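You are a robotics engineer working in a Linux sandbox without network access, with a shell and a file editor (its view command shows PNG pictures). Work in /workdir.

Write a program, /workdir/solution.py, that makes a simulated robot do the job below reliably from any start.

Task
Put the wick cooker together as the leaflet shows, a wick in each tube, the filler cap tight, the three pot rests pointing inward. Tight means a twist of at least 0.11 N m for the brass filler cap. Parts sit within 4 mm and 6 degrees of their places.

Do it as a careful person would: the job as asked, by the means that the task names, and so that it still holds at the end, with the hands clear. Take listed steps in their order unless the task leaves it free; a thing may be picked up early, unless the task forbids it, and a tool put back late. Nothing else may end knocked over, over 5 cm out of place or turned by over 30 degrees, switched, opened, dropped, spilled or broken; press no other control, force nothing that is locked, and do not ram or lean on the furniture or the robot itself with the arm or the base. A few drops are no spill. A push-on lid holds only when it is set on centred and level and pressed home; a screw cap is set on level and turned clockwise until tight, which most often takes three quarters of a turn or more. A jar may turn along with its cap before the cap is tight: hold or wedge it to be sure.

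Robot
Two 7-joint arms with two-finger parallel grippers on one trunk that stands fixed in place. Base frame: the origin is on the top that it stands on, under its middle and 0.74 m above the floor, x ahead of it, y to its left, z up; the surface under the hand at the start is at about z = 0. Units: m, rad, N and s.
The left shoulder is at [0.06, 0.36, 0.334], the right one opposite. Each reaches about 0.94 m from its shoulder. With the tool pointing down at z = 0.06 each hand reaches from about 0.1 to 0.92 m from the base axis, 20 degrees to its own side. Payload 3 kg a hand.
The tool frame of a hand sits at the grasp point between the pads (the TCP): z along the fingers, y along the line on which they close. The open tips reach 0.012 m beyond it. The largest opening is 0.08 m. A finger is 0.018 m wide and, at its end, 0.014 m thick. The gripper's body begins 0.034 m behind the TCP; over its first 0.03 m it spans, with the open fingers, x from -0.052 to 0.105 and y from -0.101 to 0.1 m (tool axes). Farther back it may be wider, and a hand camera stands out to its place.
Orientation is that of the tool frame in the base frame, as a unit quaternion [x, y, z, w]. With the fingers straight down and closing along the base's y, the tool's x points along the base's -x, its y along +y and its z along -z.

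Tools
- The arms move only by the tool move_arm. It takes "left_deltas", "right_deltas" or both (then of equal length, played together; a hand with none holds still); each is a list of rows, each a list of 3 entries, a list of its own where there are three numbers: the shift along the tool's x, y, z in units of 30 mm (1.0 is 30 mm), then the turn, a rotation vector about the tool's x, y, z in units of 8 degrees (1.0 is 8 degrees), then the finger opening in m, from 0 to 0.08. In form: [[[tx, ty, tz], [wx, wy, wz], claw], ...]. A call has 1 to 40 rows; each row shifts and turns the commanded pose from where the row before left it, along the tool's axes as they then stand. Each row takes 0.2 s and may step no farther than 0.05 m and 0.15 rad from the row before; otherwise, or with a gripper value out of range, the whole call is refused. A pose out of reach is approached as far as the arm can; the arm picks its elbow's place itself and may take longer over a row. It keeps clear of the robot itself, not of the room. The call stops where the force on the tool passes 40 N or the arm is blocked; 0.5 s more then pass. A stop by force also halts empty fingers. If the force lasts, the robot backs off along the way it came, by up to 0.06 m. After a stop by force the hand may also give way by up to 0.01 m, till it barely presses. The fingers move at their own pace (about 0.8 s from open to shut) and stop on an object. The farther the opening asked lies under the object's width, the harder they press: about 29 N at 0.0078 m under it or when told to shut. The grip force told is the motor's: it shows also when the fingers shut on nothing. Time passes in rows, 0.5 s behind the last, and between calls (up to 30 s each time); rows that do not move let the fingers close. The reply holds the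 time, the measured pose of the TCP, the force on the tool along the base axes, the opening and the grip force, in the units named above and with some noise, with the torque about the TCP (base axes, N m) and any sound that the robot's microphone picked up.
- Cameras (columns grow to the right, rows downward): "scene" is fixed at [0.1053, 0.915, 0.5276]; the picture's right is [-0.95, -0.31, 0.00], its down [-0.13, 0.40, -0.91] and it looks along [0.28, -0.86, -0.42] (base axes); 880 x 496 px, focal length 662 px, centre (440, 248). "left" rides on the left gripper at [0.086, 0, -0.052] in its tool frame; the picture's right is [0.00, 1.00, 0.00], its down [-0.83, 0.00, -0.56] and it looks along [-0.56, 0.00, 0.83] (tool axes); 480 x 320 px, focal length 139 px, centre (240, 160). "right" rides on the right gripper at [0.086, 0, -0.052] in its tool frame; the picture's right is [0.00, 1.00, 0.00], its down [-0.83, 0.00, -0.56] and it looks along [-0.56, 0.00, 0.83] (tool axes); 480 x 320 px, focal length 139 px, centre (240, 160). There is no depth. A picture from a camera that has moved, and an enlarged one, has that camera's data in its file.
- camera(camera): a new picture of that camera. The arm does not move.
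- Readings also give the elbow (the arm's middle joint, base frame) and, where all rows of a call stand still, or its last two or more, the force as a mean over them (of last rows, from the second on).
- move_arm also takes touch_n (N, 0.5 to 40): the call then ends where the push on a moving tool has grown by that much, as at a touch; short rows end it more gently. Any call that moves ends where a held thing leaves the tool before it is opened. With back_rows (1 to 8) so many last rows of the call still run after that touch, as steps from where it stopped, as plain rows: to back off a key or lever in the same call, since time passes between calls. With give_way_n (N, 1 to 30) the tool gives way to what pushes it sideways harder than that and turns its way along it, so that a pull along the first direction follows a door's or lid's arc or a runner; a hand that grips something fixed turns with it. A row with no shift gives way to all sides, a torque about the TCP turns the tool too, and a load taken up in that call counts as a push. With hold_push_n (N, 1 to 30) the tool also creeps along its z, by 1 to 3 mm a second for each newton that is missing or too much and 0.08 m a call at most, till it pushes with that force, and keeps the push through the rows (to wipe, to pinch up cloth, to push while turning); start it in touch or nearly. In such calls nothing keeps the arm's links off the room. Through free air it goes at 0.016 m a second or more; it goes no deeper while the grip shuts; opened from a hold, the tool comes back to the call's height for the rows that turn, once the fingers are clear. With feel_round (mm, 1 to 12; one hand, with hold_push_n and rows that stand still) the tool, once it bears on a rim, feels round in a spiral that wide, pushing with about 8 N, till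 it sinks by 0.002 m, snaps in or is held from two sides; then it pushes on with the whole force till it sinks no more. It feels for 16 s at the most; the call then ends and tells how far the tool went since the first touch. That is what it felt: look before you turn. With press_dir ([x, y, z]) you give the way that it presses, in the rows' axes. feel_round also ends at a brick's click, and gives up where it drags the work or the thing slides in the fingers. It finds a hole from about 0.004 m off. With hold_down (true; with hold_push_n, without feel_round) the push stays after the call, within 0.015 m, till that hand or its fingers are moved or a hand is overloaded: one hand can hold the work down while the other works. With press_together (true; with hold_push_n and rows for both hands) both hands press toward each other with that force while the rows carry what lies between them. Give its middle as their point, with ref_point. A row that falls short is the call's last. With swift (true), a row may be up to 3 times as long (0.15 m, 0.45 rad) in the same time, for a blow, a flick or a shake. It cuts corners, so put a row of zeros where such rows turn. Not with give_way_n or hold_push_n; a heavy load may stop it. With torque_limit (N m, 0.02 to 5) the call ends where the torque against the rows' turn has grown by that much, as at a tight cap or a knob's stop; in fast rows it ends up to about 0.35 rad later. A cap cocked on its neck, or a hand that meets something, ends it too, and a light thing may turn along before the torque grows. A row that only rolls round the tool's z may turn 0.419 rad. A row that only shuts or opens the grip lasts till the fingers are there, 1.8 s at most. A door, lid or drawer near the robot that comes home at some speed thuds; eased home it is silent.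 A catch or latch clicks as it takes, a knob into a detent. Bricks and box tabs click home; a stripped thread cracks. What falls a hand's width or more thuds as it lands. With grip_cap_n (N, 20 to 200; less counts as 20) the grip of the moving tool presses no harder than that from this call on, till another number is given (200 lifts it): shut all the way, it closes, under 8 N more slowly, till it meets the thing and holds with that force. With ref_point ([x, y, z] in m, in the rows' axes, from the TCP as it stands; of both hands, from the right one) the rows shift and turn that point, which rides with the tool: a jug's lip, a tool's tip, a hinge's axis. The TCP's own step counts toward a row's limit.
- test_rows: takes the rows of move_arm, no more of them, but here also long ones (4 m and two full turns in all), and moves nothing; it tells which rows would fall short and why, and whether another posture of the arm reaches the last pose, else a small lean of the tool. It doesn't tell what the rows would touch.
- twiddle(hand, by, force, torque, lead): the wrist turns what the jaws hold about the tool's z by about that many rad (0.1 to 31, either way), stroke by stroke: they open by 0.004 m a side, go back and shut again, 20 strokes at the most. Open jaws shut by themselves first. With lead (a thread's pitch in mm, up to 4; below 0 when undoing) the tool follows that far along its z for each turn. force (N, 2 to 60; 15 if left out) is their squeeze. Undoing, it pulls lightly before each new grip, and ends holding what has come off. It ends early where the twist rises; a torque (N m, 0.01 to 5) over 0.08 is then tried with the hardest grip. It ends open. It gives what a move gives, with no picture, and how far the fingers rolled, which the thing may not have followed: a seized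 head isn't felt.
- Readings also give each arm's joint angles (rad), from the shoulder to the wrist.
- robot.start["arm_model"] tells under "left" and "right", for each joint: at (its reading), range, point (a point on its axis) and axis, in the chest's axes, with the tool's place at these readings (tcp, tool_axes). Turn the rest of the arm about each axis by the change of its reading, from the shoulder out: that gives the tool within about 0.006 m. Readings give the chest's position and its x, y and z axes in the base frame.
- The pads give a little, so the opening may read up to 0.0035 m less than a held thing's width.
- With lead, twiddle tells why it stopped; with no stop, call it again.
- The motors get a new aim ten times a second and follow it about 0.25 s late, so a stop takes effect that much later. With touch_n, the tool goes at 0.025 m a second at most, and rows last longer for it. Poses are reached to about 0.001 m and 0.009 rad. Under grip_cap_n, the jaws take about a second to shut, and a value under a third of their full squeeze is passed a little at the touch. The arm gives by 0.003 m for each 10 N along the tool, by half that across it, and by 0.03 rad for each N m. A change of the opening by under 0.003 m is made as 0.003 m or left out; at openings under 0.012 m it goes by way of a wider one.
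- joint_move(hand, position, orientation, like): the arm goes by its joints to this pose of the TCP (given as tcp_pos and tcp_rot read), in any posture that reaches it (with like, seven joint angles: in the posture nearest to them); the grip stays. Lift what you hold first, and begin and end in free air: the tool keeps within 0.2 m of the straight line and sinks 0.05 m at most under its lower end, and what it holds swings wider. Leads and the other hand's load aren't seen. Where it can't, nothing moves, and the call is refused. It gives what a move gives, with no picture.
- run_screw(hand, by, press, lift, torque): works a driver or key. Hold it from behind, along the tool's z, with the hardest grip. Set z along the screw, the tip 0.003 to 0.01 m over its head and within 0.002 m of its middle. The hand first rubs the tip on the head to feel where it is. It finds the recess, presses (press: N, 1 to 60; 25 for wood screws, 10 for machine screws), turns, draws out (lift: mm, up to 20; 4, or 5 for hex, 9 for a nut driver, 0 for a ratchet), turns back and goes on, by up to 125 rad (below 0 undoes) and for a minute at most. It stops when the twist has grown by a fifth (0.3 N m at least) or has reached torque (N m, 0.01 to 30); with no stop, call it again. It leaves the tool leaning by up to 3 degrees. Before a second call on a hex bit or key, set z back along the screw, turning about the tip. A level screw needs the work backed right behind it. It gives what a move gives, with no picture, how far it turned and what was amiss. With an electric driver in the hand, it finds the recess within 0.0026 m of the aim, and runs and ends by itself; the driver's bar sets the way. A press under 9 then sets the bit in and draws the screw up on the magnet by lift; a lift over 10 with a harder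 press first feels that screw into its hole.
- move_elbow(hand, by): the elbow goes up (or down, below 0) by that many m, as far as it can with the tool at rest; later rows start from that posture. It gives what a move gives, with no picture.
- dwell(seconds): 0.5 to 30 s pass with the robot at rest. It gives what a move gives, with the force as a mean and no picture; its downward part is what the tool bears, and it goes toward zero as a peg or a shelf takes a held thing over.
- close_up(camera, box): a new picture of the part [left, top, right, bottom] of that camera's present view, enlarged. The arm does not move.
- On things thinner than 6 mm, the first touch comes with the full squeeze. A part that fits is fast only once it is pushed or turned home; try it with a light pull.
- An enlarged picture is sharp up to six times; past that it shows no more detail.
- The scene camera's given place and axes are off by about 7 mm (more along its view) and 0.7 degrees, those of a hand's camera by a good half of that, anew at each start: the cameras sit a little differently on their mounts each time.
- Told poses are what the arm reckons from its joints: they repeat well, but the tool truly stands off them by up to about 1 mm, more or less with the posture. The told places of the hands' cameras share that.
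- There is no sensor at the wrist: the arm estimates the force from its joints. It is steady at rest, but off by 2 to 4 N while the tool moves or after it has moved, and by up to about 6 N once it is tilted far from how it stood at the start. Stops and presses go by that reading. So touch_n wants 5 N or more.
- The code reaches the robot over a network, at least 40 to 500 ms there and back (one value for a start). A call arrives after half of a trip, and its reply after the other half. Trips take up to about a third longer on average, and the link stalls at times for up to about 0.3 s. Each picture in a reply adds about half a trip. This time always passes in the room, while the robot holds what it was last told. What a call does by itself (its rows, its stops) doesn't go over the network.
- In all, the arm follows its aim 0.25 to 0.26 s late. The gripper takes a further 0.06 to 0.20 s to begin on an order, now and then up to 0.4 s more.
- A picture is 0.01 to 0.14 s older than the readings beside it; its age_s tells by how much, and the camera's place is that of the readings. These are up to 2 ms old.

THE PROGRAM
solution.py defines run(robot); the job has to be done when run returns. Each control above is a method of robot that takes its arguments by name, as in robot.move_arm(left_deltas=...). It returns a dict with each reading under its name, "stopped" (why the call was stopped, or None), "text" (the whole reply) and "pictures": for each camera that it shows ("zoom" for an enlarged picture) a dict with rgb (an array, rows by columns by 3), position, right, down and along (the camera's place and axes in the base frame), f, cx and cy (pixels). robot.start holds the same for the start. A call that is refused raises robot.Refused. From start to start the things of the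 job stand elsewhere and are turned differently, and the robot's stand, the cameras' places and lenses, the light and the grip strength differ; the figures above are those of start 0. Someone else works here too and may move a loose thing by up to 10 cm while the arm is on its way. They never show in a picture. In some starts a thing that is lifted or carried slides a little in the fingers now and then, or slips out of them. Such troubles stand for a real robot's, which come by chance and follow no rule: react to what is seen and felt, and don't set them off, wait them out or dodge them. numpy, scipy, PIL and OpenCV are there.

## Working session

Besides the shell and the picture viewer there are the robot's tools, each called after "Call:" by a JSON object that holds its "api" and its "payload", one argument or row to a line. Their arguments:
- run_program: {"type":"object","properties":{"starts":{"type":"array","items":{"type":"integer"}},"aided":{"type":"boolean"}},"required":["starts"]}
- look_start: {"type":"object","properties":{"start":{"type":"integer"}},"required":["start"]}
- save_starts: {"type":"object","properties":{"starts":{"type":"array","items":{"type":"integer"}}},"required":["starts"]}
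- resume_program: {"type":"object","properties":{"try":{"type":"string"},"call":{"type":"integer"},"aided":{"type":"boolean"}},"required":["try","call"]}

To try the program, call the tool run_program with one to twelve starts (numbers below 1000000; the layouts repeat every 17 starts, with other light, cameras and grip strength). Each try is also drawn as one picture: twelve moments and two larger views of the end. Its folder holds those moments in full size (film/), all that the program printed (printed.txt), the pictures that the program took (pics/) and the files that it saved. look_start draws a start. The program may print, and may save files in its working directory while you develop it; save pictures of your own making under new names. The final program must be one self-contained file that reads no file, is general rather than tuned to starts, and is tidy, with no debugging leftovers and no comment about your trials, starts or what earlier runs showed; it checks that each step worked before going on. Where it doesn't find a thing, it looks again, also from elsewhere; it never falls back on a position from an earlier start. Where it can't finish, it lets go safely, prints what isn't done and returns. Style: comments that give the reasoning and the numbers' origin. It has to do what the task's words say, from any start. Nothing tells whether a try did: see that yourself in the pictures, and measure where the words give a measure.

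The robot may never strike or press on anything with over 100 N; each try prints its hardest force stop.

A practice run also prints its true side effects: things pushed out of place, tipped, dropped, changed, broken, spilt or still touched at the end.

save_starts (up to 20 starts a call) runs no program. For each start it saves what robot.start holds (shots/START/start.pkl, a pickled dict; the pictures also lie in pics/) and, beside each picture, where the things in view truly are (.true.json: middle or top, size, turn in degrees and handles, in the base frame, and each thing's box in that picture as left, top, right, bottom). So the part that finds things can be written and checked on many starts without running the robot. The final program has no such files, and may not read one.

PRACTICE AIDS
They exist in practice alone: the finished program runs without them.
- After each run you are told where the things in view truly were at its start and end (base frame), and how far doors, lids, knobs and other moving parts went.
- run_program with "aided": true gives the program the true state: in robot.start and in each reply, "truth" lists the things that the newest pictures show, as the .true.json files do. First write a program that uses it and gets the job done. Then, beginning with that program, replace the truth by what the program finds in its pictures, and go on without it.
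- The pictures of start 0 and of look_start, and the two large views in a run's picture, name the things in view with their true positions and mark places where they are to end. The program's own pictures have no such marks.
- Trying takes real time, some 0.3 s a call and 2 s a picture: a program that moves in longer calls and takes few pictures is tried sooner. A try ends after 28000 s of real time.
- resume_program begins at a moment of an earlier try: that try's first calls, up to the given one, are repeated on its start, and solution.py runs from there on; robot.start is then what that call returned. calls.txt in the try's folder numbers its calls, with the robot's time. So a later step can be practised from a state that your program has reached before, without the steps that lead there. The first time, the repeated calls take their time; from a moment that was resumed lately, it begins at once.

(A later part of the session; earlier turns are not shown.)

```bash
cd /workdir && cat src/f_room.py; sed -n 268,280p src/g_job.py
```

```text
# ----------------------------------------------------------------------------------------------
# Keeping clear
# ----------------------------------------------------------------------------------------------
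# The hand as boxes in the tool frame: from (x, |y|, z) to (x, |y|, z). A finger's y counts from its pad.
FINGER = np.array([[-.009, 0, -.007, .009, .014, .012],
                   [-.011, .001, -.02, .011, .021, -.007],
                   [-.011, .003, -.035, .011, .029, -.02]])
BODY = np.array([[-.022, -.102, -.06, .022, .102, -.034],  # the palm
                 [-.031, -.102, -.11, .031, .102, -.06],
                 [-.035, -.1, -.15, .035, .1, -.11],  # the flange, with its buttons and its cable
                 [-.045, -.03, -.265, .045, .03, -.11],  # the last joint's housing
                 [-.03, -.045, -.265, .03, .045, -.11],
                 [-.054, -.018, -.087, -.03, .018, -.046],  # a box on the back of the hand
                 [.03, -.007, -.105, .085, .007, -.065],  # the camera's stalk
                 [.075, -.014, -.087, .11, .014, -.049]])  # the camera
FRONT_WALL, RIGHT_WALL = .365, -.585  # from the board's middle, with 15 mm to spare
TALLEST = .14  # a pot rest in its holder
TALLEST_LOOSE = .1  # the wind shield, as the tallest thing that someone may set down elsewhere


def corners(boxes):
    points = np.array([box[[x, y, z]] for box in boxes for x in (0, 3) for y in (1, 4) for z in (2, 5)])
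    return np.r_[points, points * [1, -1, 1]]


def box_gap(boxes, points):
    """How far the nearest of these points is from the boxes; below 0 if one is inside."""
    folded = np.c_[points[:, 0], np.abs(points[:, 1]), points[:, 2]][:, None]
    out = np.maximum(boxes[:, :3] - folded, folded - boxes[:, 3:])
    return np.min(np.linalg.norm(np.maximum(out, 0), axis=2) + np.minimum(out.max(2), 0), initial=1.)


def ball_gap(middles, radii, points):
    return np.min(np.linalg.norm(points[:, None] - middles, axis=2) - radii, initial=1.)


class Clearance:
    """How far an arm stays from all else, with the other arm parked.

    The fingers may touch `target`; nothing may go below `floor`.
    """

    def __init__(self, bench, arm, opening, target=None, floor=0.):
        self.bench, self.arm, self.floor = bench, arm, floor
        self.fingers, self.hull = FINGER + [0, opening / 2, 0] * 2, corners(BODY)
        self.load = arm.load.shape if arm.load and not target else None
        if self.load:
            self.hull = np.r_[self.hull, around(arm.hold, self.load.radius, 0, self.load.height)]
        other = bench.other(arm)
        skins = [thing.skin() for thing in bench.things() if thing not in (target, arm.load)]
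        self.points = np.vstack(skins + [bench.holders, bench.parking(other)(corners(BODY))])
        self.target = target.skin() if target else np.zeros((0, 3))
        self.idle = other.links(other.postures([bench.parking(other)])[0])[0]
        # Upright cylinders (middle, radius, top): the arms' feet and the trunk's mast.
        self.posts = [(each.pivots[0][:2], radius, top) for each in bench.arms for radius, top in ((.1, .2), (.07, .33))]
        self.posts.append((np.zeros(2), .06, 2.))

    def room(self, points):
        """The distance of points from the floor, the board and the leaflet that stands behind it."""
        x, y, z = np.moveaxis(self.bench.board.inverse()(points), -1, 0)
        board = np.maximum.reduce([np.abs(x) - BOARD_HALF[0], np.abs(y) - BOARD_HALF[1], z - BOARD_TOP])
        leaflet = np.maximum.reduce([(z - 1.4 * (x - .163)) / 1.72, z - .27, np.abs(y) - .3])
        return np.minimum.reduce([z - self.floor, board, leaflet])

    def far_gaps(self, joints):
        """For each posture, how far the hand and the arm stay from the walls and from the robot itself."""
        (p, R), links = self.arm.chain(joints)[2:], self.arm.links(joints)
        outer = np.concatenate([self.hull @ R.transpose(0, 2, 1) + p[:, None], links[:, 5:]], 1)
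        x, y, _ = np.moveaxis(self.bench.board.inverse()(outer), -1, 0)
        gaps = [FRONT_WALL - x, y - RIGHT_WALL]
        gaps += [np.maximum(np.linalg.norm(outer[..., :2] - middle, axis=2) - radius, outer[..., 2] - top)
                 for middle, radius, top in self.posts]
        gaps += [np.linalg.norm(outer - links[:, ball, None], axis=2) - ARM_RADII[ball] for ball in range(3)]
        # The robot stops 2 to 4 cm short of its other arm.
        gaps += [np.linalg.norm(outer - middle, axis=2) - radius - .025 for middle, radius in zip(self.idle, ARM_RADII)]
        return np.min(np.minimum.reduce(gaps) - np.r_[np.zeros(len(self.hull)), ARM_RADII[5:]], 1)

    def load_gap(self, points):
        """How far these points of the tool's frame are from a cylinder round what the hand carries."""
        if not self.load:
            return 1.
        x, y, z = self.arm.hold.inverse()(points).T
        return np.min(np.maximum.reduce([np.hypot(x, y) - self.load.radius, -z, z - self.load.height]), initial=1.)

    def gaps(self, joints):
        """For each posture, the gap of the fingers and that of the rest of the arm with what it carries."""
        tips, radii, gaps = corners(self.fingers), ARM_RADII[-4:], []
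        for p, R, wrist in zip(*self.arm.chain(joints)[2:], self.arm.links(joints)[:, -4:]):
            hull = self.hull @ R.T + p
            reached = np.r_[hull, wrist, [p]]
            near = self.points[np.all((self.points > reached.min(0) - .08) & (self.points < reached.max(0) + .08), 1)]
            local = (near - p) @ R
            gaps.append((min(box_gap(self.fingers, local[np.abs(local).max(1) < .11]), self.room(tips @ R.T + p).min()),
                         min(box_gap(BODY, np.r_[local, (self.target - p) @ R]), self.load_gap(local),
                             self.room(hull).min(), ball_gap(wrist, radii, near), np.min(self.room(wrist) - radii))))
        return np.minimum(gaps, self.far_gaps(joints)[:, None] + [1, 0])


class Bench:
    """What is known of the work place, and moves that keep clear of it."""

    def __init__(self, arms):
        self.arms = arms
        self.board = Pose([.36, 0, 0])  # a cautious stand-in until the board has been seen
        self.tank, self.parts = None, []
        self.holders = np.zeros((0, 3))
        self.floor = TALLEST  # ways across stay above this, since not all below is known

    def other(self, arm):
        return self.arms[arm is self.arms[0]]

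    def things(self):
        for arm in self.arms:
            if arm.load:
                arm.load.pose = arm.tool @ arm.hold
        return [part for part in self.parts if not part.lost] + [self.tank] * bool(self.tank)

    def ground(self, point):
        """The height of what a thing at this point would stand on."""
        radius = np.linalg.norm((point - self.tank.pose.p)[:2])
        on_board = np.all(np.abs(self.board.inverse()(point)[:2]) < BOARD_HALF)
        return BOARD_TOP * on_board + max(TANK_TOP * (radius < .102), PLATE_TOP * (radius < .06))

    def mounted(self):
        return [part for part in self.parts if part.seat]

    def move_tank(self, pose):
        self.tank.pose = pose
        for part in self.mounted():
            part.pose = pose @ part.seat

    def route(self, arm, goal, detours):
        """The lowest way to the goal: straight up, across by the joints, straight down."""
        clearance, ways = Clearance(self, arm, arm.jaw, floor=self.floor), []
        at_goal = arm.postures([goal])[0][0]
        for detour in detours:
            for height in np.arange(.13, .47, .03):
                stops = [pose.shifted(max(height - pose.p[2], 0) * UP) for pose in [arm.aim] + detour + [goal]]
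                joints, room = arm.postures(stops)
                if arm.aim.p[2] >= height:
                    joints[0], room[0] = arm.joints, 1.
                if room.min() > 0 and clearance.gaps(joints[-1:]).min() > -.01:
                    rise, descent = (clearance.far_gaps(np.linspace(low, high, 8))
                                     for low, high in ((arm.joints, joints[0]), (at_goal, joints[-1])))
                    if rise.min() < min(0, rise[0] - .001) or descent.min() < min(0, descent[0] - .001):
                        continue
                    path = np.vstack([np.linspace(first, last, 14) for first, last in zip(joints, joints[1:])])
                    gaps = clearance.gaps(path).min(1)
                    if gaps.min() > .015:
                        return stops, joints
                    if gaps.min() > min(0, gaps[0] - .001):
                        ways.append((gaps[1:].min() - .01 * height, stops, joints))
        if not ways:
            raise Trouble('there is no clear way for the %s arm' % arm.side)
        return max(ways, key=lambda way: way[0])[1:]  # near a wall or an arm's foot, no way is wide

    def follow(self, arm, stops, joints):
        if stops[0].p[2] > arm.aim.p[2] + .001:
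            arm.go(stops[0])
        for pose, first, last in zip(stops[1:], joints, joints[1:]):
            # Short swings keep the robot to the path that was checked.
            postures = np.linspace(first, last, int(np.abs(last - first)[:6].max()) + 2)[1:]
            for waypoint, posture in zip(arm.poses(postures)[:-1] + [pose], postures):
                before = arm.aim, arm.joints
                try:
                    arm.swing_to(waypoint, posture)
                except Stop:
                    arm.swing_to(*before)  # away from whatever may be in the way
                    raise

    def travel(self, arm, goal):
        """Go to a pose anywhere. The robot may refuse a swing that it finds too tight; then go by a wider way."""
        open_air = [Pose([.42, .8 * arm.pivots[0][1], .42], tool_rotation(0))]
        try:
            self.follow(arm, *self.route(arm, goal, [[], open_air]))
        except Refusal:
            self.follow(arm, *self.route(arm, goal, [open_air]))
        if arm.aim.p[2] > goal.p[2] + .001:
            arm.go(goal, .005, touch_n=10.)

    def parking(self, arm):
        """Where an arm waits: high up, and turned such that its wide shoulder points away from the board."""
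        yaw = -.5 * np.sign(arm.pivots[0][1])
        return Pose(arm.pivots[0] + .3 * heading(yaw) + .47 * UP, tool_rotation(yaw))

    def park(self, arm):
        if np.linalg.norm(arm.aim.p - self.parking(arm).p) > .02:
            self.travel(arm, self.parking(arm))

    def take_turn(self, arm):
        self.park(self.other(arm))

    def hidden(self, points, eyes, subject=None):
        """For each eye, the share of these points that things other than the subject hide."""
        hidden = np.zeros((len(eyes), len(points)), bool)
        for thing in self.things():
            if thing is not subject and not any(thing is arm.load for arm in self.arms):
                hidden |= thing.hides(points[None], np.array(eyes)[:, None])
        return hidden.mean(1)

    def viewpoints(self, arm, middle, distance):
        """Tool poses in reach from which the camera has `middle` in sight, clear of the fingertips."""
        poses = []
        # The tool leans back by the first angle; the second is that from the fingers' axis to the line of sight.
        for lean, off_axis in np.radians([(0, 28), (-45, 17)]):
            for yaw in np.radians(np.arange(0, 360, 15)):
                R = tool_rotation(yaw, lean)
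                sight = R @ [-np.sin(off_axis), 0, np.cos(off_axis)]
                poses += [Pose(middle - scale * distance * sight - R @ arm.eye.p, R) for scale in (1, 1.25, 1.6)]
        poses = [pose for pose in poses if pose.p[2] > self.floor + .028]
        joints, room = arm.postures(poses)
        return [pose for pose, spare in zip(poses, room) if spare > .1], joints[room > .1]

    def look(self, arm, points, distance, count=1, subject=None, unlike=()):
        """Pictures of these points from `count` sides, which also differ from the eyes in `unlike`."""
        self.take_turn(arm)
        middle = (points.min(0) + points.max(0)) / 2
        poses, joints = self.viewpoints(arm, middle, distance)
        views, unlike = [], [unit(eye - middle) for eye in unlike]
        if not poses:
            return views
        eyes = np.array([pose(arm.eye.p) for pose in poses])
        steepness = np.array([pose.R[2, 2] for pose in poses])
        cost = 8 * np.linalg.norm(eyes - middle, axis=1) / distance
        if subject:
            cost += 10 * self.hidden(subject.sketch(), eyes, subject)
        clearance, failures = Clearance(self, arm, arm.jaw, floor=self.floor), 0
        while len(views) < count and np.isfinite(cost).any() and failures < 4:
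            apart = [np.linalg.norm(unit(eyes - middle) - way, axis=1) for way in unlike]
            apart = np.min(apart + [np.full(len(eyes), .7)], 0)
            # The same wrist angle in every view would leave a camera's mount poorly known.
            alike = sum(.5 * (np.abs(steepness - view.tool.R[2, 2]) < .05) for view in views)
            best = np.argmin(cost + .5 * np.linalg.norm(joints - arm.joints, axis=1) - 8 * apart + alike)
            cost[best] = np.inf
            if clearance.gaps(joints[best, None]).min() > .016:
                try:
                    self.travel(arm, poses[best])
                except Trouble:
                    failures += 1
                    continue
                views.append(arm.picture(points))
                unlike.append(unit(eyes[best] - middle))
        return views
        best, least = None, np.inf
        for index in np.argsort(costs):
            if costs[index] < least and clearance.gaps(joints[:1, index]).min() > -.001:
                fingers, body = clearance.gaps(joints[:, index]).min(0)
                cost = costs[index] + 2 * np.exp(-fingers / .002) + 3 * np.exp(-body / .008)
                if fingers > -.001 and body > .002 and cost < least:
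                    best, least = poses[index], cost
        return best, least

    def at_part(self, arm, part, grip, fine):
        alike = spins(part.kind, fine)
        if part.lies():
            alike = [Pose()] + [end_for_end(part)] * (part.kind != 'rest')
```

```bash
cd /workdir && cat src/c_parts.py src/e_find.py
```

```text
# ----------------------------------------------------------------------------------------------
# The kit. Sizes are in metres, measured in close-up pictures. A part's frame has its origin in
# the middle of its foot and z along its axis; a rest's x points along its arm, the tank's x at
# its filler neck.
# ----------------------------------------------------------------------------------------------
class Shape:
    """A part as the edges that a camera sees of it, and as points that a hand has to keep off."""

    def __init__(self, height, radius):
        self.height, self.radius = height, radius
        self.flat = radius  # how high its axis is when it lies on its side
        self.creases = np.zeros((0, 13))  # point, direction, the two faces' normals, always visible
        self.barrels = []
        self.screens = []  # cylinders that block the sight: middle, radius, low, high, hollow
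        self.skin = np.zeros((0, 3))

    def crease(self, points, along, first_face, second_face, marked):
        """Add edge points. A marked edge shows against the part itself, any other only in outline."""
        columns = np.broadcast_arrays(points, along, first_face, second_face)
        self.creases = np.vstack([self.creases, np.c_[np.hstack(columns), np.full(len(points), marked)]])

    def ring(self, radius, z, face=UP, marked=True, at=(0., 0., 0.)):
        out = heading(np.linspace(0, 2 * np.pi, int(16 + 900 * radius), endpoint=False))
        self.crease(at + radius * out + z * UP, np.cross(UP, out), face, out, marked)
        return self

    def line(self, first, last, first_face=UP, second_face=UP, marked=True, pitch=.003):
        count = int(np.linalg.norm(last - first) / pitch) + 2
        shares = np.linspace(0, 1, count + 2)[1:-1, None]
        self.crease(first + shares * (last - first), unit(last - first), first_face, second_face, marked)

    def loop(self, pose, half_x, half_y, pitch=.003):
        corners = pose(np.array([[1, 1, 0], [-1, 1, 0], [-1, -1, 0], [1, -1, 0]]) * [half_x, half_y, 0])
        for first, last in zip(corners, np.roll(corners, 1, 0)):
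            self.line(first, last, pitch=pitch)

    def drum(self, radius, low, high, marked=False, hollow=False):
        """A cylinder, with `marked` for its top edge."""
        self.barrels.append((radius, low, high))
        self.screens.append((np.zeros(3), radius, low, high, hollow))
        return self.ring(radius, high, UP, marked).ring(radius, low, -UP, False).bulk(radius, low, high)

    def bulk(self, radius, low, high, at=(0., 0., 0.)):
        """Points on a cylinder's wall, close enough together that no finger passes between them."""
        around = radius * heading(np.linspace(0, 2 * np.pi, int(6 + 1200 * radius), endpoint=False))
        levels = np.linspace(high, low, int((high - low) / .012) + 1)
        self.skin = np.vstack([self.skin] + [at + around + z * UP for z in levels])
        return self

    def edges(self, eye):
        """Points on the edges that show from `eye`, and the edges' directions."""
        point, along, first, second = np.split(self.creases[:, :12], 4, axis=1)
        facing = np.array([np.sum(face * (eye - point), 1) > 0 for face in (first, second)])
        shown = np.where(self.creases[:, 12] > 0, facing.any(0), facing[0] != facing[1])
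        points, directions = [point[shown]], [along[shown]]
        for radius, low, high in self.barrels:
            if np.hypot(*eye[:2]) > 1.2 * radius:
                levels = np.linspace(low, high, int((high - low) / .003) + 3)[1:-1, None] * UP
                for side in (1, -1):
                    grazing = np.arctan2(eye[1], eye[0]) + side * np.arccos(radius / np.hypot(*eye[:2]))
                    points.append(radius * heading(grazing) + levels)
                    directions.append(np.tile(UP, (len(levels), 1)))
        return np.vstack(points), np.vstack(directions)

    def hides(self, points, eye):
        """Which points the part hides from the eye, all in its own frame."""
        ray = eye - points
        rise = np.where(np.abs(ray[..., 2]) < 1e-9, 1e-9, ray[..., 2])
        hidden = np.zeros(rise.shape, bool)
        for middle, radius, low, high, hollow in self.screens:
            start, flat = (points - middle)[..., :2], ray[..., :2]
            # The stretch of each ray that lies between the cylinder's foot and top.
            first, last = np.clip(np.sort([(z - points[..., 2]) / rise for z in (low, high)], 0), .015, 1)
            nearest = np.clip(-np.sum(start * flat, -1) / (np.sum(flat**2, -1) + 1e-12), first, last)
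            inside = [np.linalg.norm(start + t[..., None] * flat, axis=-1) < radius for t in (nearest, first, last)]
            hidden |= (last > first) & inside[0] & ~(hollow & inside[1] & inside[2])
        return hidden


def sleeve_shape(inner, outer, height):
    return Shape(height, outer).drum(outer, 0, height, marked=True, hollow=True).ring(inner, height)


def rest_shape():
    """A flat iron angle, 5 mm thick: a leg 12 mm wide and a tapering arm."""
    shape = Shape(.128, .04)
    shape.flat = .0025
    corners = np.array([[-6, 0, 0], [6, 0, 0], [6, 0, 110], [40, 0, 116], [40, 0, 128], [-6, 0, 128]]) / 1000
    ends, half = np.roll(corners, -1, 0), np.array([0, .0025, 0])
    outs = unit(np.cross(half, ends - corners))
    for first, last, out, out_before in zip(corners, ends, outs, np.roll(outs, 1, 0)):
        for side in (half, -half):
            shape.line(first + side, last + side, unit(side), out, marked=False)
        shape.line(first - half, first + half, out, out_before, marked=False, pitch=.001)
    shape.skin = np.vstack([shape.creases[::2, :3], corners])
    shape.screens = [(np.array([x, 0, 0]), .006, .112 * (x > 0), .128, False) for x in (0, .012, .023, .034)]
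    return shape


BOARD_TOP, BOARD_HALF = .008, np.array([.15, .36])
TANK_TOP, PLATE_TOP, TUBE_TOP, SOCKET_TOP, NECK_TOP = .055, .065, .108, .085, .0695
TUBE_BORE = .00525
NECK = np.array([.087, 0., 0.])
TUBES = .038 * heading(np.radians([30, 90, 150, 210, 270, 330]))
SOCKETS = [Pose(.085 * heading(angle), turn(UP * (angle + np.pi))) for angle in np.radians([60, 180, 300])]


def tank_shape():
    shape = Shape(TUBE_TOP, .106).ring(.007, NECK_TOP, at=NECK).bulk(.01, NECK_TOP, NECK_TOP, NECK)
    for tube in TUBES:
        shape.ring(TUBE_BORE, TUBE_TOP, at=tube).ring(.0075, TUBE_TOP, at=tube).bulk(.0075, PLATE_TOP, TUBE_TOP, tube)
    shape.screens = [(tube, .0075, PLATE_TOP, TUBE_TOP, False) for tube in TUBES]
    shape.screens.append((np.zeros(3), .102, 0, TANK_TOP, False))
    for socket in SOCKETS:
        shape.loop(socket.shifted(SOCKET_TOP * UP), .0073, .0038)
        shape.loop(socket.shifted(SOCKET_TOP * UP), .0095, .006)
        shape.bulk(.01, TANK_TOP, SOCKET_TOP, socket.p)
    shape.ring(.0625, .0625, marked=False).ring(.0625, TANK_TOP, -UP, marked=False)
    shape.ring(.1018, TANK_TOP).ring(.1065, .004, -UP, marked=False)
    for radius in np.arange(.102, 0, -.016):
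        shape.bulk(radius, *2 * [TANK_TOP if radius > .0625 else PLATE_TOP + .009 * (radius < .025)])
    return shape.bulk(.106, 0, .048)


def board_shape():
    shape = Shape(BOARD_TOP, .39)
    shape.loop(Pose(BOARD_TOP * UP), *BOARD_HALF, pitch=.012)
    return shape


SHAPES = {
    'board': board_shape(),
    'tank': tank_shape(),
    'cap': Shape(.016, .0134).drum(.0133, .0008, .0158, marked=True).bulk(.006, .016, .016),
    'wick': Shape(.066, .0045).drum(.0045, .0015, .0647).ring(.003, .066, marked=False),
    'narrow': sleeve_shape(.0264, .0289, .0845),
    'wide': sleeve_shape(.0472, .0495, .0845),
    'shield': sleeve_shape(.064, .0663, .092),
    'spreader': Shape(.026, .03).drum(.03, .0097, .0115).drum(.007, .014, .026, marked=True).bulk(.018, .0115, .0115),
    'rest': rest_shape(),
}


class Part:
    """A thing of the job, and where it was last seen."""

    def __init__(self, kind, pose):
        self.kind, self.shape, self.pose = kind, SHAPES[kind], pose
        self.seat = None  # its pose in the tank's frame, once it is mounted
        self.lost = False  # whether it has fallen or been moved since

    def lies(self):
        return abs(self.pose.R[2, 2]) < .7

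    def middle(self):
        return self.pose(self.shape.height / 2 * UP)

    def skin(self):
        return self.pose(self.shape.skin)

    def sketch(self):
        return self.skin()[::len(self.shape.skin) // 20 + 1]

    def hides(self, points, eye):
        own = self.pose.inverse()
        return self.shape.hides(own(points), own(eye))
# ----------------------------------------------------------------------------------------------
# Finding things
# ----------------------------------------------------------------------------------------------
def disc(radius):
    return np.r_[circle(radius, 16), circle(radius / 2, 8)]


def blob_score(chart, colour, levels, inside, outside):
    """How well a patch of this colour stands out at these heights. Squaring favours what all views agree on."""
    images = [chart.colour(colour, z)**2 for z in levels]
    return np.mean([chart.gather(image, inside) - chart.gather(image, outside) for image in images], 0)


def rim_score(chart, radius, z):
    """How much of a circle of this radius is drawn by edges that run along it."""
    grain, around = chart.grain(z), circle(radius, 120)
    twice = np.exp(2j * np.arctan2(around[:, 1], around[:, 0]))
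    score = chart.gather(grain.real, around, twice.real) + chart.gather(grain.imag, around, twice.imag)
    return cv2.GaussianBlur(score, (0, 0), .002 / chart.pitch)


def guesses(kind, chart, count, base=BOARD_TOP):
    """Rough poses for a thing of this kind that stands at the height `base`, the likeliest first."""
    shape = SHAPES[kind]
    top, yaws, least = base + shape.height, np.zeros(1), .6
    if kind == 'board':
        yaws, least = np.radians(np.arange(-20, 21, 2)), .3
        border = shape.creases[:, :3]
        scores = [blob_score(chart, 'blue', [BOARD_TOP], (border * [.9, .96, 0]) @ spin.T, (border * [1.1, 1.04, 0]) @ spin.T)
                  for spin in turn(yaws[:, None] * UP)]
    elif kind == 'tank':
        least = .2
        scores = [blob_score(chart, 'green', [BOARD_TOP + TANK_TOP], np.r_[circle(.098), circle(.072)],
                             np.r_[circle(.106), circle(.058)])]
    elif kind == 'cap':
        scores, least = [blob_score(chart, 'brass', [top - .004], disc(.009), circle(.021))], .45
    elif kind == 'spreader':
        scores = [blob_score(chart, 'iron', [base + .01], disc(.023), circle(.038))]
    elif kind == 'wick':
        scores = [blob_score(chart, 'cotton', top - np.array([.003, .013, .023]), disc(.003), circle(.009))]
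    elif kind == 'rest':
        yaws, least = np.radians(np.arange(0, 360, 10)), .35
        leg = blob_score(chart, 'iron', top - np.array([.03, .05, .07]), disc(.003), circle(.014))
        arm = np.arange(0, .04, .002)[:, None] * [1, 0, 0]
        flanks = np.r_[arm + [0, .01, 0], arm - [0, .01, 0], [[.05, 0, 0]] * 8, [[-.016, 0, 0]] * 8]
        scores = [(leg + blob_score(chart, 'iron', [top - .004], arm @ spin.T, flanks @ spin.T)) / 2
                  for spin in turn(yaws[:, None] * UP)]
    else:
        least = .4
        scores = [np.max([rim_score(chart, shape.radius - .0013, top + z) for z in (-.008, -.002, .004)], 0)]
    scores = np.array(scores)
    for cell in chart.peaks(scores.max(0), least, .025, count):
        yaw = yaws[scores[:, cell[0], cell[1]].argmax()]
        yield Part(kind, Pose(chart.grid[cell] + base * UP * (kind != 'board'), turn(UP * yaw)))


def lying_guesses(kind, chart, count):
    """Rough poses of a thing that lies on its side, on the bench or on top of something."""
    shape = SHAPES[kind]
    along = np.linspace(.004, shape.height - .004, 24)[:, None] * UP
    if kind == 'rest':
        arm = np.linspace([.008, 0, .122], [.038, 0, .122], 12)
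        inside = np.r_[along, arm]
        outside = np.r_[along - [.012, 0, 0], along[:-4] + [.012, 0, 0], arm + .012 * UP, arm - .016 * UP]
    else:
        inside = np.vstack([along + [x * shape.radius, 0, 0] for x in (-.4, .4)])
        outside = np.vstack([along + [x * (shape.radius + .005), 0, 0] for x in (-1, 1)]
                            + [[[0, 0, -.007], [0, 0, shape.height + .007]]] * 8)
    middle = shape.height / 2 * UP
    offsets = np.r_[inside, outside] - middle
    weights = np.r_[np.full(len(inside), 1 / len(inside)), np.full(len(outside), -1 / len(outside))] * len(offsets)
    sides, yaws = ((1, -1), np.arange(0, 360, 9)) if kind == 'rest' else ((1,), np.arange(0, 180, 9))
    poses = [Pose(z * UP, turn(UP * yaw) @ turn([side * np.pi / 2, 0, 0]))
             for z, yaw, side in product(shape.flat + np.arange(0, .08, .008), np.radians(yaws), sides)]
    images = {z: chart.colour(FALLS_AS[kind], z)**2 for z in {pose.p[2] for pose in poses}}
    score, best = np.zeros(chart.grid.shape[:2]), np.zeros(chart.grid.shape[:2], int)
    for index, pose in enumerate(poses):
        match = chart.gather(images[pose.p[2]], offsets @ pose.R.T, weights)
        score, best = np.maximum(score, match), np.where(match > score, index, best)
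    for cell in chart.peaks(score, .3, .025, count):
        yield Part(kind, poses[best[cell]].shifted(chart.grid[cell]) @ Pose(-middle))


FALLS_AS = {'wick': 'cotton', 'narrow': 'iron', 'rest': 'iron'}  # the parts that are taller than wide, and their colours
# How far (rad) a thing leans when it stands across the board's edge, or in its holder.
LEAN = {'cap': .3, 'spreader': .17, 'narrow': .14, 'wide': .1, 'shield': .07, 'wick': .02, 'rest': .04}


def locate(part, views, others, ground, reach=.005):
    """Fit a loose part near its rough pose. A standing one is tilted about the feature that it was found by."""
    kind, shape, others = part.kind, part.shape, [other for other in others if other is not part]
    if part.lies():
        pivot, slack = shape.height / 2 * UP, [.004, .004, .006, .15, .15, .08]
    else:
        pivot = (.01 if kind == 'spreader' else shape.height) * UP
        slack = [.004, .004, .003, LEAN[kind], LEAN[kind], .08 * (kind == 'rest')]
    free = Fit(part, views, slack, Pose(part.pose(pivot)), others).search(reach)
    found, at = free.pose(), free.pose()(pivot)
    # A small tilt or rise is hard to tell from none, and none is far more likely. Only a rest leans in its holder.
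    if part.lies():
        up = UP @ found.R * [kind != 'rest', 1, 0]
        R, height, turns = turn(-swing(found.R @ unit(up))) @ found.R, shape.flat, [0, 0, .03]
    else:
        R, turns = (found.R, [LEAN[kind]] * 3) if kind == 'rest' else (np.eye(3), [0] * 3)
        height = pivot[2] * R[2, 2]
    level = Part(kind, Pose(np.r_[at[:2], ground(at) + height], R) @ Pose(-pivot))
    if R[:, 2] @ found.R[:, 2] < np.cos(.15) or abs(ground(at) + height - at[2]) > .015:
        return free
    level = Fit(level, views, [.002, .002, .0005] + turns, others=others).search(.003)
    return level if level.support > free.support - .08 else free


def strip_end(view, inside, beyond):
    """The point between these two at which an evenly coloured strip ends, if it shows an end."""
    line = np.linspace(inside, beyond, int(np.linalg.norm(view.pixels(inside) - view.pixels(beyond))) + 10)
    aside = unit(np.cross(beyond - inside, inside - view.camera().p))
    light = cv2.blur(np.exp(view.sample(line + np.linspace(-.001, .001, 5)[:, None, None] * aside)), (3, 5))[2]
    change = np.linalg.norm(np.log(light[6:] / light[:-6]), axis=1) * view.shows(line[6:])
    marked = change > .11 + 2 * change[:len(change) // 5].mean()  # more than the strip's own grain and sheen
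    first = np.argmax(marked)
    steepest = np.linalg.norm(light[6:] - light[:-6], axis=1)[first:first + 7].argmax()
    return line[3 + first + steepest] if marked.any() else None


def rest_ends(rest, eye):
    """Seen edge on, a rest shows only two ends: that of its top and that of its leg. Each with a way across it."""
    side = np.sign(rest.pose.inverse()(eye)[0])
    ends = ([.017 - .023 * side, 0, .128], [-.014 * side, 0, 0]), ([.006 * side, 0, 0], [0, 0, -.025])
    return [(rest.pose(end), rest.pose.R @ way) for end, way in ends]


def rest_by_ends(rest, views, slack, frame):
    """How a rest hangs in its own plane, from a view of each of its two ends."""
    eye = views[0].camera().p
    normal, pull = np.diag(np.array(slack)**-2.), np.zeros(6)
    for view, (end, way) in zip(views, rest_ends(rest, eye)):
        seen = strip_end(view, end - way, end + way)
        if seen is not None:
            across = unit(np.cross(rest.pose.R[:, 1], seen - eye)) / .0003  # about a pixel
            row = np.r_[across @ frame.R, np.cross(end - frame.p, across) @ frame.R]
            normal, pull = normal + np.outer(row, row), pull + row * (across @ (seen - end))
    return Fit(rest, views, slack, frame).pose(np.linalg.solve(normal, pull))


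def tube_mouth(view, near):
    """The middle of the dark hole at `near`: it ends where the light is halfway up to that of the brass rim."""
    rays, radii = circle(1, 24), np.arange(.001, .009, .00005)
    for _ in range(5):
        light = np.exp(view.sample(near + radii[:, None] * rays[:, None])[..., 0])
        rim = radii[(light > (light.max(1) + light.min(1))[:, None] / 2).argmax(1)]
        near = near + 1.6 * np.mean(rim[:, None] * rays, 0)
    return near if rim.std() < .0004 and .0035 < rim.mean() < .0062 else None  # blur makes a hole look smaller


def sight_tubes(view, middle):
    """Where the empty tubes' mouths seem to lie, to a camera that may stand a centimetre off."""
    def glint(view, logs):
        return COLOURS['brass'](*tint(view, logs)) * ramp(tint(view, logs)[2], -1, 0)

    chart = Chart([view], middle, .09, .001)
    brass = chart.mean(middle[2] + TUBE_TOP, glint)
    rings = cv2.dilate(chart.gather(brass, circle(.0064)) - chart.gather(brass, circle(.003)), np.ones((5, 5)))
    rings = cv2.blur(rings, (3, 3))
    stars = [TUBES @ turn(UP * angle).T for angle in np.radians(np.arange(0, 60, 1.5))]
    scores = np.array([chart.gather(rings, star) for star in stars])
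    for cell in chart.peaks(scores.max(0), .1, 1, 1):
        star = chart.grid[cell] + stars[scores.argmax(0)[cell]] + (middle[2] + TUBE_TOP) * UP
        mouths = [tube_mouth(view, near) for near in star]
        return np.array([mouth for mouth in mouths if mouth is not None])
    return np.zeros((0, 3))


def solve_mount(views, middle):
    """The camera's shift and turn on its mount that make all views agree on the tubes, and the tank's pose."""
    seen = [(view, sight_tubes(view, middle)) for view in views]
    seen = [(view, mouths) for view, mouths in seen if len(mouths) == 6]
    if len(seen) < 4:
        raise Trouble('the tubes could not be made out')
    spoke = seen[0][1][0] - seen[0][1].mean(0)
    first = Pose(middle, turn(UP * (np.arctan2(spoke[1], spoke[0]) - np.pi / 6)))
    sightings = []
    for view, mouths in seen:
        order = np.argmax(TUBES @ first.R.T @ (mouths - mouths.mean(0)).T, 1)
        sightings.append((view, view.pixels(mouths[order])))

    def placed(x):
        return Pose(first.p + x[6:9], first.R @ turn(UP * x[9]))

    def misses(x):
        mouths = placed(x)(TUBES + TUBE_TOP * UP)
        off = [(view.pixels(mouths, x[:6]) - pixels) * .15 / view.f / .0002 for view, pixels in sightings]
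        return np.r_[np.ravel(off), x[:3] / .01, x[3:6] / .02, x[8] / .002]

    result = least_squares(misses, np.zeros(10), x_scale=.001)
    if result.fun[:-7].std() > 2:
        raise Trouble('the views of the tubes do not agree')
    return result.x[:6], placed(result.x)


def turn_tank(tank, views, others=()):
    """Fit the tank whichever way it is turned: brass shows at its neck, with the cap on or off."""
    chart = Chart(views, tank.pose.p, .12)
    brass = chart.colour('brass', BOARD_TOP + NECK_TOP)
    brass = chart.gather(brass, np.r_[circle(.008), circle(.01)]) - chart.gather(brass, circle(.02))
    spokes = chart.grid - tank.pose.p
    fits = []
    for cell in chart.peaks(brass * (np.abs(np.linalg.norm(spokes[..., :2], axis=2) - NECK[0]) < .008), .12, .03, 3):
        turned = Part('tank', Pose(tank.pose.p, turn(UP * np.arctan2(spokes[cell][1], spokes[cell][0]))))
        # A fit that is a third of a turn off matches all but the neck, so the brass counts too.
        fits.append((Fit(turned, views, [.003, .003, .0005, 0, 0, .03], others=others).search(), brass[cell]))
    return max(fits, key=lambda pair: pair[0].support + .3 * pair[1], default=[None])[0]
```

```bash
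cd /workdir && cat src/d_see.py; cat x40.py xd.py; tail -40 runs/035_start2/debug.txt | cut -c1-220
```

```text
# ----------------------------------------------------------------------------------------------
# Seeing
# ----------------------------------------------------------------------------------------------
def camera_pose(picture):
    axes = np.array([picture['right'], picture['down'], picture['along']]).T
    return Pose(picture['position'], Rotation.from_matrix(axes).as_matrix())


class View:
    """A picture of a hand's camera, with what is needed to look up points of the room in it."""

    def __init__(self, picture, arm):
        self.arm, self.opening = arm, arm.width
        # The camera's axes are told more finely than the tool's. Its place, though, lies up to 1 mm off
        # what the tool's readings imply, and those are what the arm is steered by.
        self.tool = Pose(arm.tool.p, camera_pose(picture).R @ arm.eye.R.T)
        self.told = self.tool @ arm.eye
        self.f, self.centre = picture['f'], np.array([picture['cx'], picture['cy']]) - .5
        # In logarithms a colour cast or a shadow is a mere offset; the 6 keeps the grain of black in bounds.
        self.logs = cv2.GaussianBlur(np.log(picture['rgb'].astype(np.float32) + 6), (0, 0), .6)

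    def camera(self, mount=None):
        mount = self.arm.mount if mount is None else mount
        return self.told @ Pose(mount[:3], turn(mount[3:]))

    def pixels(self, points, mount=None):
        local = self.camera(mount).inverse()(points)
        return self.centre + self.f * local[..., :2] / np.maximum(local[..., 2:], .005)

    def sample(self, points):
        at = self.pixels(points).astype(np.float32)
        return cv2.remap(self.logs, at, None, cv2.INTER_LINEAR, borderMode=cv2.BORDER_REPLICATE)

    def shows(self, points):
        """Which points lie in the picture and not behind the fingers or the palm."""
        at = self.pixels(points)
        shown = np.all((at > 2) & (at < np.array(self.logs.shape[1::-1]) - 3), -1)
        eye = self.tool.inverse()(self.camera().p)
        ray = self.tool.inverse()(points) - eye
        for x in (.01, 0., -.01):  # the fingers' front, middle and back
            share = (x - eye[0]) / np.minimum(ray[..., 0], -1e-6)
            side, z = np.abs(eye[1] + share * ray[..., 1]) - self.opening / 2, eye[2] + share * ray[..., 2]
            above_pad = np.maximum(-.007 - z, 0)
            finger = (z < .0135) & (side > .2 * above_pad - .001) & (side < .016 + .6 * above_pad)
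            shown &= ~((share < 1.1) & (finger | (z < -.031)))
        return shown

    def edge_offsets(self, points, along, reach):
        """Search across each model edge: the way searched, how far along it an edge lies, and its contrast."""
        ray = points - self.camera().p
        across = unit(np.cross(along, ray))
        pixel = np.median(ray @ self.camera().R[:, 2]) / self.f
        reach = max(reach, 2.5 * pixel)
        step = max(pixel / 2, reach / 16)
        offsets = step * np.arange(-int(reach / step) - 3, int(reach / step) + 4)
        strip = points[:, None] + offsets[:, None] * across[:, None]
        profile = sum(np.exp(self.sample(strip + k * min(2 * pixel, .0007) * along[:, None])) for k in (-1, 0, 1))
        profile /= profile.mean(1, keepdims=True)  # logarithms would pull a blurred edge to its dark side
        contrast = np.linalg.norm(profile[:, 4:] + profile[:, 3:-1] - profile[:, 1:-3] - profile[:, :-4], axis=2) / 2
        before, here, after, offsets = contrast[:, :-2], contrast[:, 1:-1], contrast[:, 2:], offsets[3:-3]
        merit = (here >= np.maximum(before, after)) * np.sqrt(here) * np.exp(-1.5 * (offsets / reach)**2)
        best = np.arange(len(points)), merit.argmax(1)
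        before, here, after = before[best], here[best], after[best]
        vertex = np.clip(.5 * (after - before) / np.maximum(2 * here - before - after, 1e-6), -.5, .5)
        return across, offsets[best[1]] + step * vertex, here * (merit[best] > 0), pixel


class Fit:
    """Draws a part's outline onto the edges in some views.

    `slack` is how far the part's pose may be off: three shifts and three turns in `frame`. Edges that
    `others` hide are left out. `support` is the share of the outline that the pictures bear out.
    """

    def __init__(self, part, views, slack, frame=None, others=()):
        self.part, self.views, self.slack = part, views, np.maximum(slack, 1e-7)
        self.frame = frame or Pose(part.middle())
        self.others = [other for other in others if other is not part]
        self.change, self.support = np.zeros(6), 0.

    def pose(self, change=None):
        change = self.change if change is None else change
        return self.frame @ Pose(change[:3], turn(change[3:])) @ self.frame.inverse() @ self.part.pose

    def outline(self, view, pose):
        eye = view.camera().p
        points, along = self.part.shape.edges(pose.inverse()(eye))
        used = view.shows(pose(points))
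        for other in self.others:
            used &= ~other.hides(pose(points), eye)
        return view, points[used], along[used]

    def descend(self, change, reach):
        """Follow the nearest edges from this start, looking ever less far; keep the result if it is the best."""
        borne = []
        for scale in np.geomspace(reach, .0007, 4):
            outlines = [self.outline(view, self.pose(change)) for view in self.views]
            for _ in range(2):
                pose, borne = self.pose(change), []
                normal, pull = np.diag(self.slack**-2.), -change * self.slack**-2.
                for view, points, along in (outline for outline in outlines if len(outline[1]) > 8):
                    across, offset, contrast, pixel = view.edge_offsets(pose(points), along @ pose.R.T, scale)
                    spread = max(scale / 3, pixel * .7)
                    # Grain gives contrasts up to .03; neighbouring points err alike, hence the 2 in the weight.
                    found = ramp(contrast, .03, .1)
                    weight = found / (1 + (offset / spread)**2)**2 / (2 * spread)**2
                    J = np.c_[across @ self.frame.R, np.cross(pose(points) - self.frame(change[:3]), across) @ self.frame.R]
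                    normal, pull = normal + J.T @ (J * weight[:, None]), pull + J.T @ (weight * offset)
                    borne.append(found * (np.abs(offset) < max(.0005, pixel)))
                change = change + np.linalg.solve(normal, pull)
        support = np.concatenate(borne).mean() if borne else 0.
        if support > self.support + .01:
            self.change, self.support = change, support
        return self

    def search(self, reach=.004):
        """Try starts all over the slack, then hop by a wall's thickness: a rim has two edges to mistake."""
        def hop(steps, reach, enough):
            best = self.change
            for step in steps:
                if self.support < enough and np.abs(step * [1, 1, 1, .05, .05, .05]).max() > .002:
                    self.descend(best + step, reach)
            return best is not self.change

        axes, wall = np.r_[np.eye(6), -np.eye(6)], np.r_[np.minimum(self.slack[:3], .0023), np.zeros(3)]
        self.descend(np.zeros(6), reach)
        hop(1.5 * axes * self.slack, reach, .87)
        hop(np.random.default_rng(0).normal(size=(16, 6)) * self.slack - self.change, reach, .75)
        while hop(axes * wall, .0015, .87):
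            pass
        return self


def tint(view, logs):
    """Red and blue against green, and lightness against the board, with the camera's cast taken out."""
    red, green, blue = np.moveaxis(logs - view.arm.cast, -1, 0)
    return red - green, blue - green, green


# What the things measure as (red, blue, light): board (-.3, .33, 0), bench (0, -.11, .5), enamel
# (-.5, -.2, any), brass (.22, -.9, any), cotton (0, 0, .5), iron (0, 0, -.5), or (-.2, .25, -.9) where it mirrors the board.
BOARD_LOGS = np.array([-.3, 0., .33])
COLOURS = {
    'blue': lambda red, blue, light: ramp(blue - red, .35, .5),
    'green': lambda red, blue, light: ramp(-red, .08, .18) * ramp(blue, .08, -.02),
    'brass': lambda red, blue, light: ramp(-blue - red, .3, .5) * ramp(red, -.08, .05),
    'cotton': lambda red, blue, light: ramp(light, -.1, .15) * ramp(np.abs(red), .22, .12) * ramp(blue, -.1, -.05),
    'iron': lambda red, blue, light: ramp(light + .7 * (np.abs(red) + np.abs(blue)), .05, -.2) * ramp(blue, -.15, -.05),
}


def colour_cast(view):
    """The camera's cast and brightness, from the board, which is by far the largest blue thing."""
    blueness = view.logs[..., 2] - view.logs[..., 0]
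    blue = (blueness > .4) & (view.logs[..., 2] - view.logs[..., 1] > .12)
    if blue.mean() < .01:
        raise Trouble('the blue board is not in sight')
    return np.median(view.logs[blue], 0) - BOARD_LOGS


class Chart:
    """The views redrawn as seen from straight above, level by level, where they agree on what is there."""

    def __init__(self, views, middle, half, pitch=.002):
        self.views, self.pitch = views, pitch
        xs, ys = (np.arange(m - h, m + h, pitch) for m, h in zip(middle, np.broadcast_to(half, 2)))
        self.grid = np.stack(np.meshgrid(xs, ys, [0.], indexing='ij'), -1)[:, :, 0]
        self.levels = {}

    def level(self, z):
        z = round(z, 3)
        if z not in self.levels:
            points = self.grid + z * UP
            self.levels[z] = [(view, view.sample(points), view.shows(points)) for view in self.views]
        return self.levels[z]

    def mean(self, z, measure):
        total = sum(measure(view, logs) * shown for view, logs, shown in self.level(z))
        return total / np.maximum(sum(shown for _, _, shown in self.level(z)), min(1.5, len(self.views)))

    def colour(self, name, z):
        return self.mean(z, lambda view, logs: COLOURS[name](*tint(view, logs))).astype(np.float32)

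    def grain(self, z):
        """Edges as complex numbers of twice their normal's angle, so that their sign drops out."""
        def measure(view, logs):
            slope = cv2.Sobel(logs, -1, 0, 1) + 1j * cv2.Sobel(logs, -1, 1, 0)
            square = (slope**2).sum(2)
            return square / (np.abs(square) + .6)
        return self.mean(z, measure)

    def gather(self, image, offsets, weights=1.):
        """The mean of the image over these offsets from every place."""
        cells = np.round(np.asarray(offsets)[:, :2] / self.pitch).astype(int)
        size = np.abs(cells).max()
        kernel = np.zeros((2 * size + 1, 2 * size + 1), np.float32)
        np.add.at(kernel, tuple((cells + size).T), weights / len(cells))
        return cv2.filter2D(image.astype(np.float32), -1, kernel, borderType=cv2.BORDER_CONSTANT)

    def peaks(self, score, least, apart, count):
        """The cells of the best scores, at least `apart` from each other."""
        score = score.copy()
        for _ in range(count):
            cell = np.unravel_index(score.argmax(), score.shape)
            if score[cell] < least:
                return
            yield cell
            score[np.linalg.norm(self.grid - self.grid[cell], axis=2) < apart] = -1
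# practice: let go of parts on the way, to have fallen ones to recover
import os
_KINDS = KINDS
_rng = np.random.default_rng(SEED)
_steps = leaflet_steps
leaflet_steps = lambda: [s for s in _steps() if s.kind in _KINDS]
_swing, _drop = Arm.swing_to, {'due': False}
def _swing_to(arm, pose, joints):
    if arm.load and _drop['due']:
        _drop['due'] = False
        j = arm.joints + _rng.uniform(.05, SHARE) * (joints - arm.joints)
        _swing(arm, arm.poses(j[None])[0], j)
        if arm.load.kind == 'wick' and _rng.uniform() < .8: arm.go(Pose(arm.aim.p, turn(.4 * heading(_rng.uniform(0, 6.3))) @ arm.aim.R))
        print('DROP', arm.load.kind, arm.tool.p)
        arm.set_jaw(min(arm.grip + .012, .08)); arm.set_jaw(0)
    _swing(arm, pose, joints)
Arm.swing_to = _swing_to
def run(robot):
    job = Job(robot)
    job.steps = _steps(); job.get_ready(); job.steps = leaflet_steps()
    for n, step in enumerate(job.steps):
        _drop['due'] = n in DROPS
        try: retry(3, job.mount, step)
        except Trouble as t:
            print('FAILED', step.kind, t)
            for arm in job.arms:
                if arm.load: job.put_back(arm)
    for arm in job.arms: job.bench.park(arm)
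"""python xd.py kinds drops share seed: drop practice build"""
import sys,glob
k,d,sh,seed=sys.argv[1:5]
x=open('x40.py').read().replace('= KINDS','= %r'%k.split(',')).replace('DROPS','(%s,)'%d).replace('SHARE',sh).replace('SEED',seed)
open('solution.py','w').write('\n\n'.join(open(f).read() for f in sorted(glob.glob('src/*.py')))+'\n'+x+open('debug_tail.py').read())
    fit #333 see_tank tank n2 sup 0.78 d [-0.4 0.3 -0.1] [0.  0.  0.3] tilt 0.0 err [-0.2 0.4 -0.3] true tilt 0
    fit #339 sits_right rest n1 sup 0.82 d [-0.1 0.3 0.0] [-0.  -0.   0.1] tilt 0.0 err [-0.1 -0.3 -0.3] true tilt 1
== rest  call 340 t 609 cpu 147
  plan right [ 0.4549 -0.2965  0.1281] lean 0 yaw -179
    fit #341 locate rest n1 sup 0.62 d [-0.2 0.4 -2.0] [ 0.4  0.5 -0.2] tilt 2.2 err [-0.9 -1.3 -1.7] true tilt 2
    fit #341 locate rest n1 sup 0.71 d [1.4 1.5 -0.0] [ 1.8 -1.8  0.5] tilt 1.3 err [0.5 0.0 -0.5] true tilt 2
    fit #341 confirm rest n1 sup 0.72 d [0.1 0.0 -0.1] [-0.  -0.1  0. ] tilt 1.4 err [0.6 0.1 -0.6] true tilt 2
  plan right [ 0.4543 -0.2964  0.1279] lean -1 yaw -179
    fit #344 locate rest n2 sup 0.73 d [-0.2 -0.6 0.5] [ 0.3 -0.  -0.4] tilt 1.3 err [0.3 -0.2 0.1] true tilt 2
    fit #344 locate rest n2 sup 0.73 d [-0.0 -0.0 0.3] [-0.   0.  -0.1] tilt 1.3 err [0.3 -0.2 -0.1] true tilt 2
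    fit #344 confirm rest n1 sup 0.78 d [-0.3 -0.1 -0.1] [-0.1  0.1  0. ] tilt 1.2 err [-0.0 -0.3 -0.1] true tilt 2
    fit #347 locate rest n3 sup 0.71 d [-0.0 -0.1 0.1] [ 0.1 -0.  -0.1] tilt 1.3 err [0.3 -0.2 0.0] true tilt 2
    fit #347 locate rest n3 sup 0.71 d [0.0 0.0 0.2] [-0.   0.  -0.1] tilt 1.3 err [0.3 -0.2 -0.1] true tilt 2
    fit #347 confirm rest n1 sup 0.76 d [-0.5 -0.0 -0.8] [ 0.1 -0.  -0.1] tilt 1.3 err [-0.1 -0.2 -1.0] true tilt 2
  picked call 350 w 0.0050
    fit #353 measure_load rest n2 sup 0.99 d [0.0 -0.1 -0.0] [ 0.2 -0.   0.5] tilt 0.3 err [0.3 0.5 0.4] true tilt 1
    fit #355 see_tank tank n2 sup 0.66 d [1.0 0.4 -0.1] [-0.  0.  0.] tilt 0.0 err [0.8 0.8 -0.4] true tilt 0
    fit #359 measure_load rest n2 sup 0.97 d [0.0 0.1 0.0] [-0.  -0.  -0.3] tilt 0.3 err [0.3 0.3 -0.4] true tilt 1
    fit #361 see_tank tank n2 sup 0.70 d [0.0 -0.8 -0.1] [ 0.  -0.  -0.3] tilt 0.0 err [0.8 0.1 -0.5] true tilt 0
    fit #367 sits_right rest n1 sup 0.76 d [-0.2 0.7 1.6] [ 0.9 -0.3 -0.2] tilt 0.9 err [2.5 0.8 1.0] true tilt 2
== rest  call 368 t 649 cpu 155
  scan [ 0.334  -0.2762 -0.    ]
    fit #373 locate rest n3 sup 0.77 d [4.1 1.1 -8.8] [-4.4  0.7 -2.9] tilt 89.4 err [0.3 -6.0 -14.9] true tilt 90
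    fit #373 locate rest n3 sup 0.73 d [-0.1 0.1 -0.1] [-0.  -0.   0.2] tilt 90.0 err [0.2 -6.0 -15.6] true tilt 90
    fit #373 locate rest n3 sup 0.56 d [0.2 0.1 -0.2] [-4.  -0.7 -2.8] tilt 90.8 err [24.0 26.8 -16.9] true tilt 90
    fit #373 locate rest n3 sup 0.55 d [-1.1 0.1 -0.1] [-0.  -0.   0.1] tilt 90.0 err [22.9 27.0 -15.6] true tilt 90
    fit #373 locate rest n3 sup 0.48 d [4.6 -1.6 -0.3] [-5.9  0.1 -2.6] tilt 90.0 err [-23.5 29.1 -17.5] true tilt 90
    fit #373 locate rest n3 sup 0.47 d [-0.5 0.0 -0.2] [-0.   0.   0.1] tilt 90.0 err [-24.1 29.2 -15.7] true tilt 90
    fit #373 locate rest n3 sup 0.37 d [1.7 -0.1 -3.1] [-2.4  0.9  2.4] tilt 92.6 err [-50.9 -38.9 -18.6] true tilt 90
    fit #373 locate rest n3 sup 0.35 d [0.8 0.4 -0.0] [0.  0.  0.4] tilt 90.0 err [-50.1 -38.4 -15.5] true tilt 90
    fit #373 locate rest n3 sup 0.33 d [-7.9 -0.1 -2.4] [-0.1  3.5 -0.2] tilt 89.6 err [-40.0 -47.7 -10.9] true tilt 90
    fit #373 locate rest n3 sup 0.31 d [-0.4 -0.1 -0.0] [ 0.  -0.   0.1] tilt 90.0 err [-40.4 -47.8 -15.5] true tilt 90
    fit #373 locate rest n3 sup 0.55 d [-12.0 -0.6 -0.8] [-3.7 -3.8 -2.5] tilt 93.9 err [37.8 26.1 -17.4] true tilt 90
    fit #373 locate rest n3 sup 0.48 d [-1.1 0.2 -0.1] [-0.  -0.   0.3] tilt 90.0 err [36.5 26.3 -15.6] true tilt 90
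Trying again: no pot rest was found within reach.
== rest  call 374 t 657 cpu 179
Trying again: no pot rest was found within reach.
== rest  call 374 t 657 cpu 179
FAILED rest no pot rest was found within reach
calls 376 t 685 cpu 180
```

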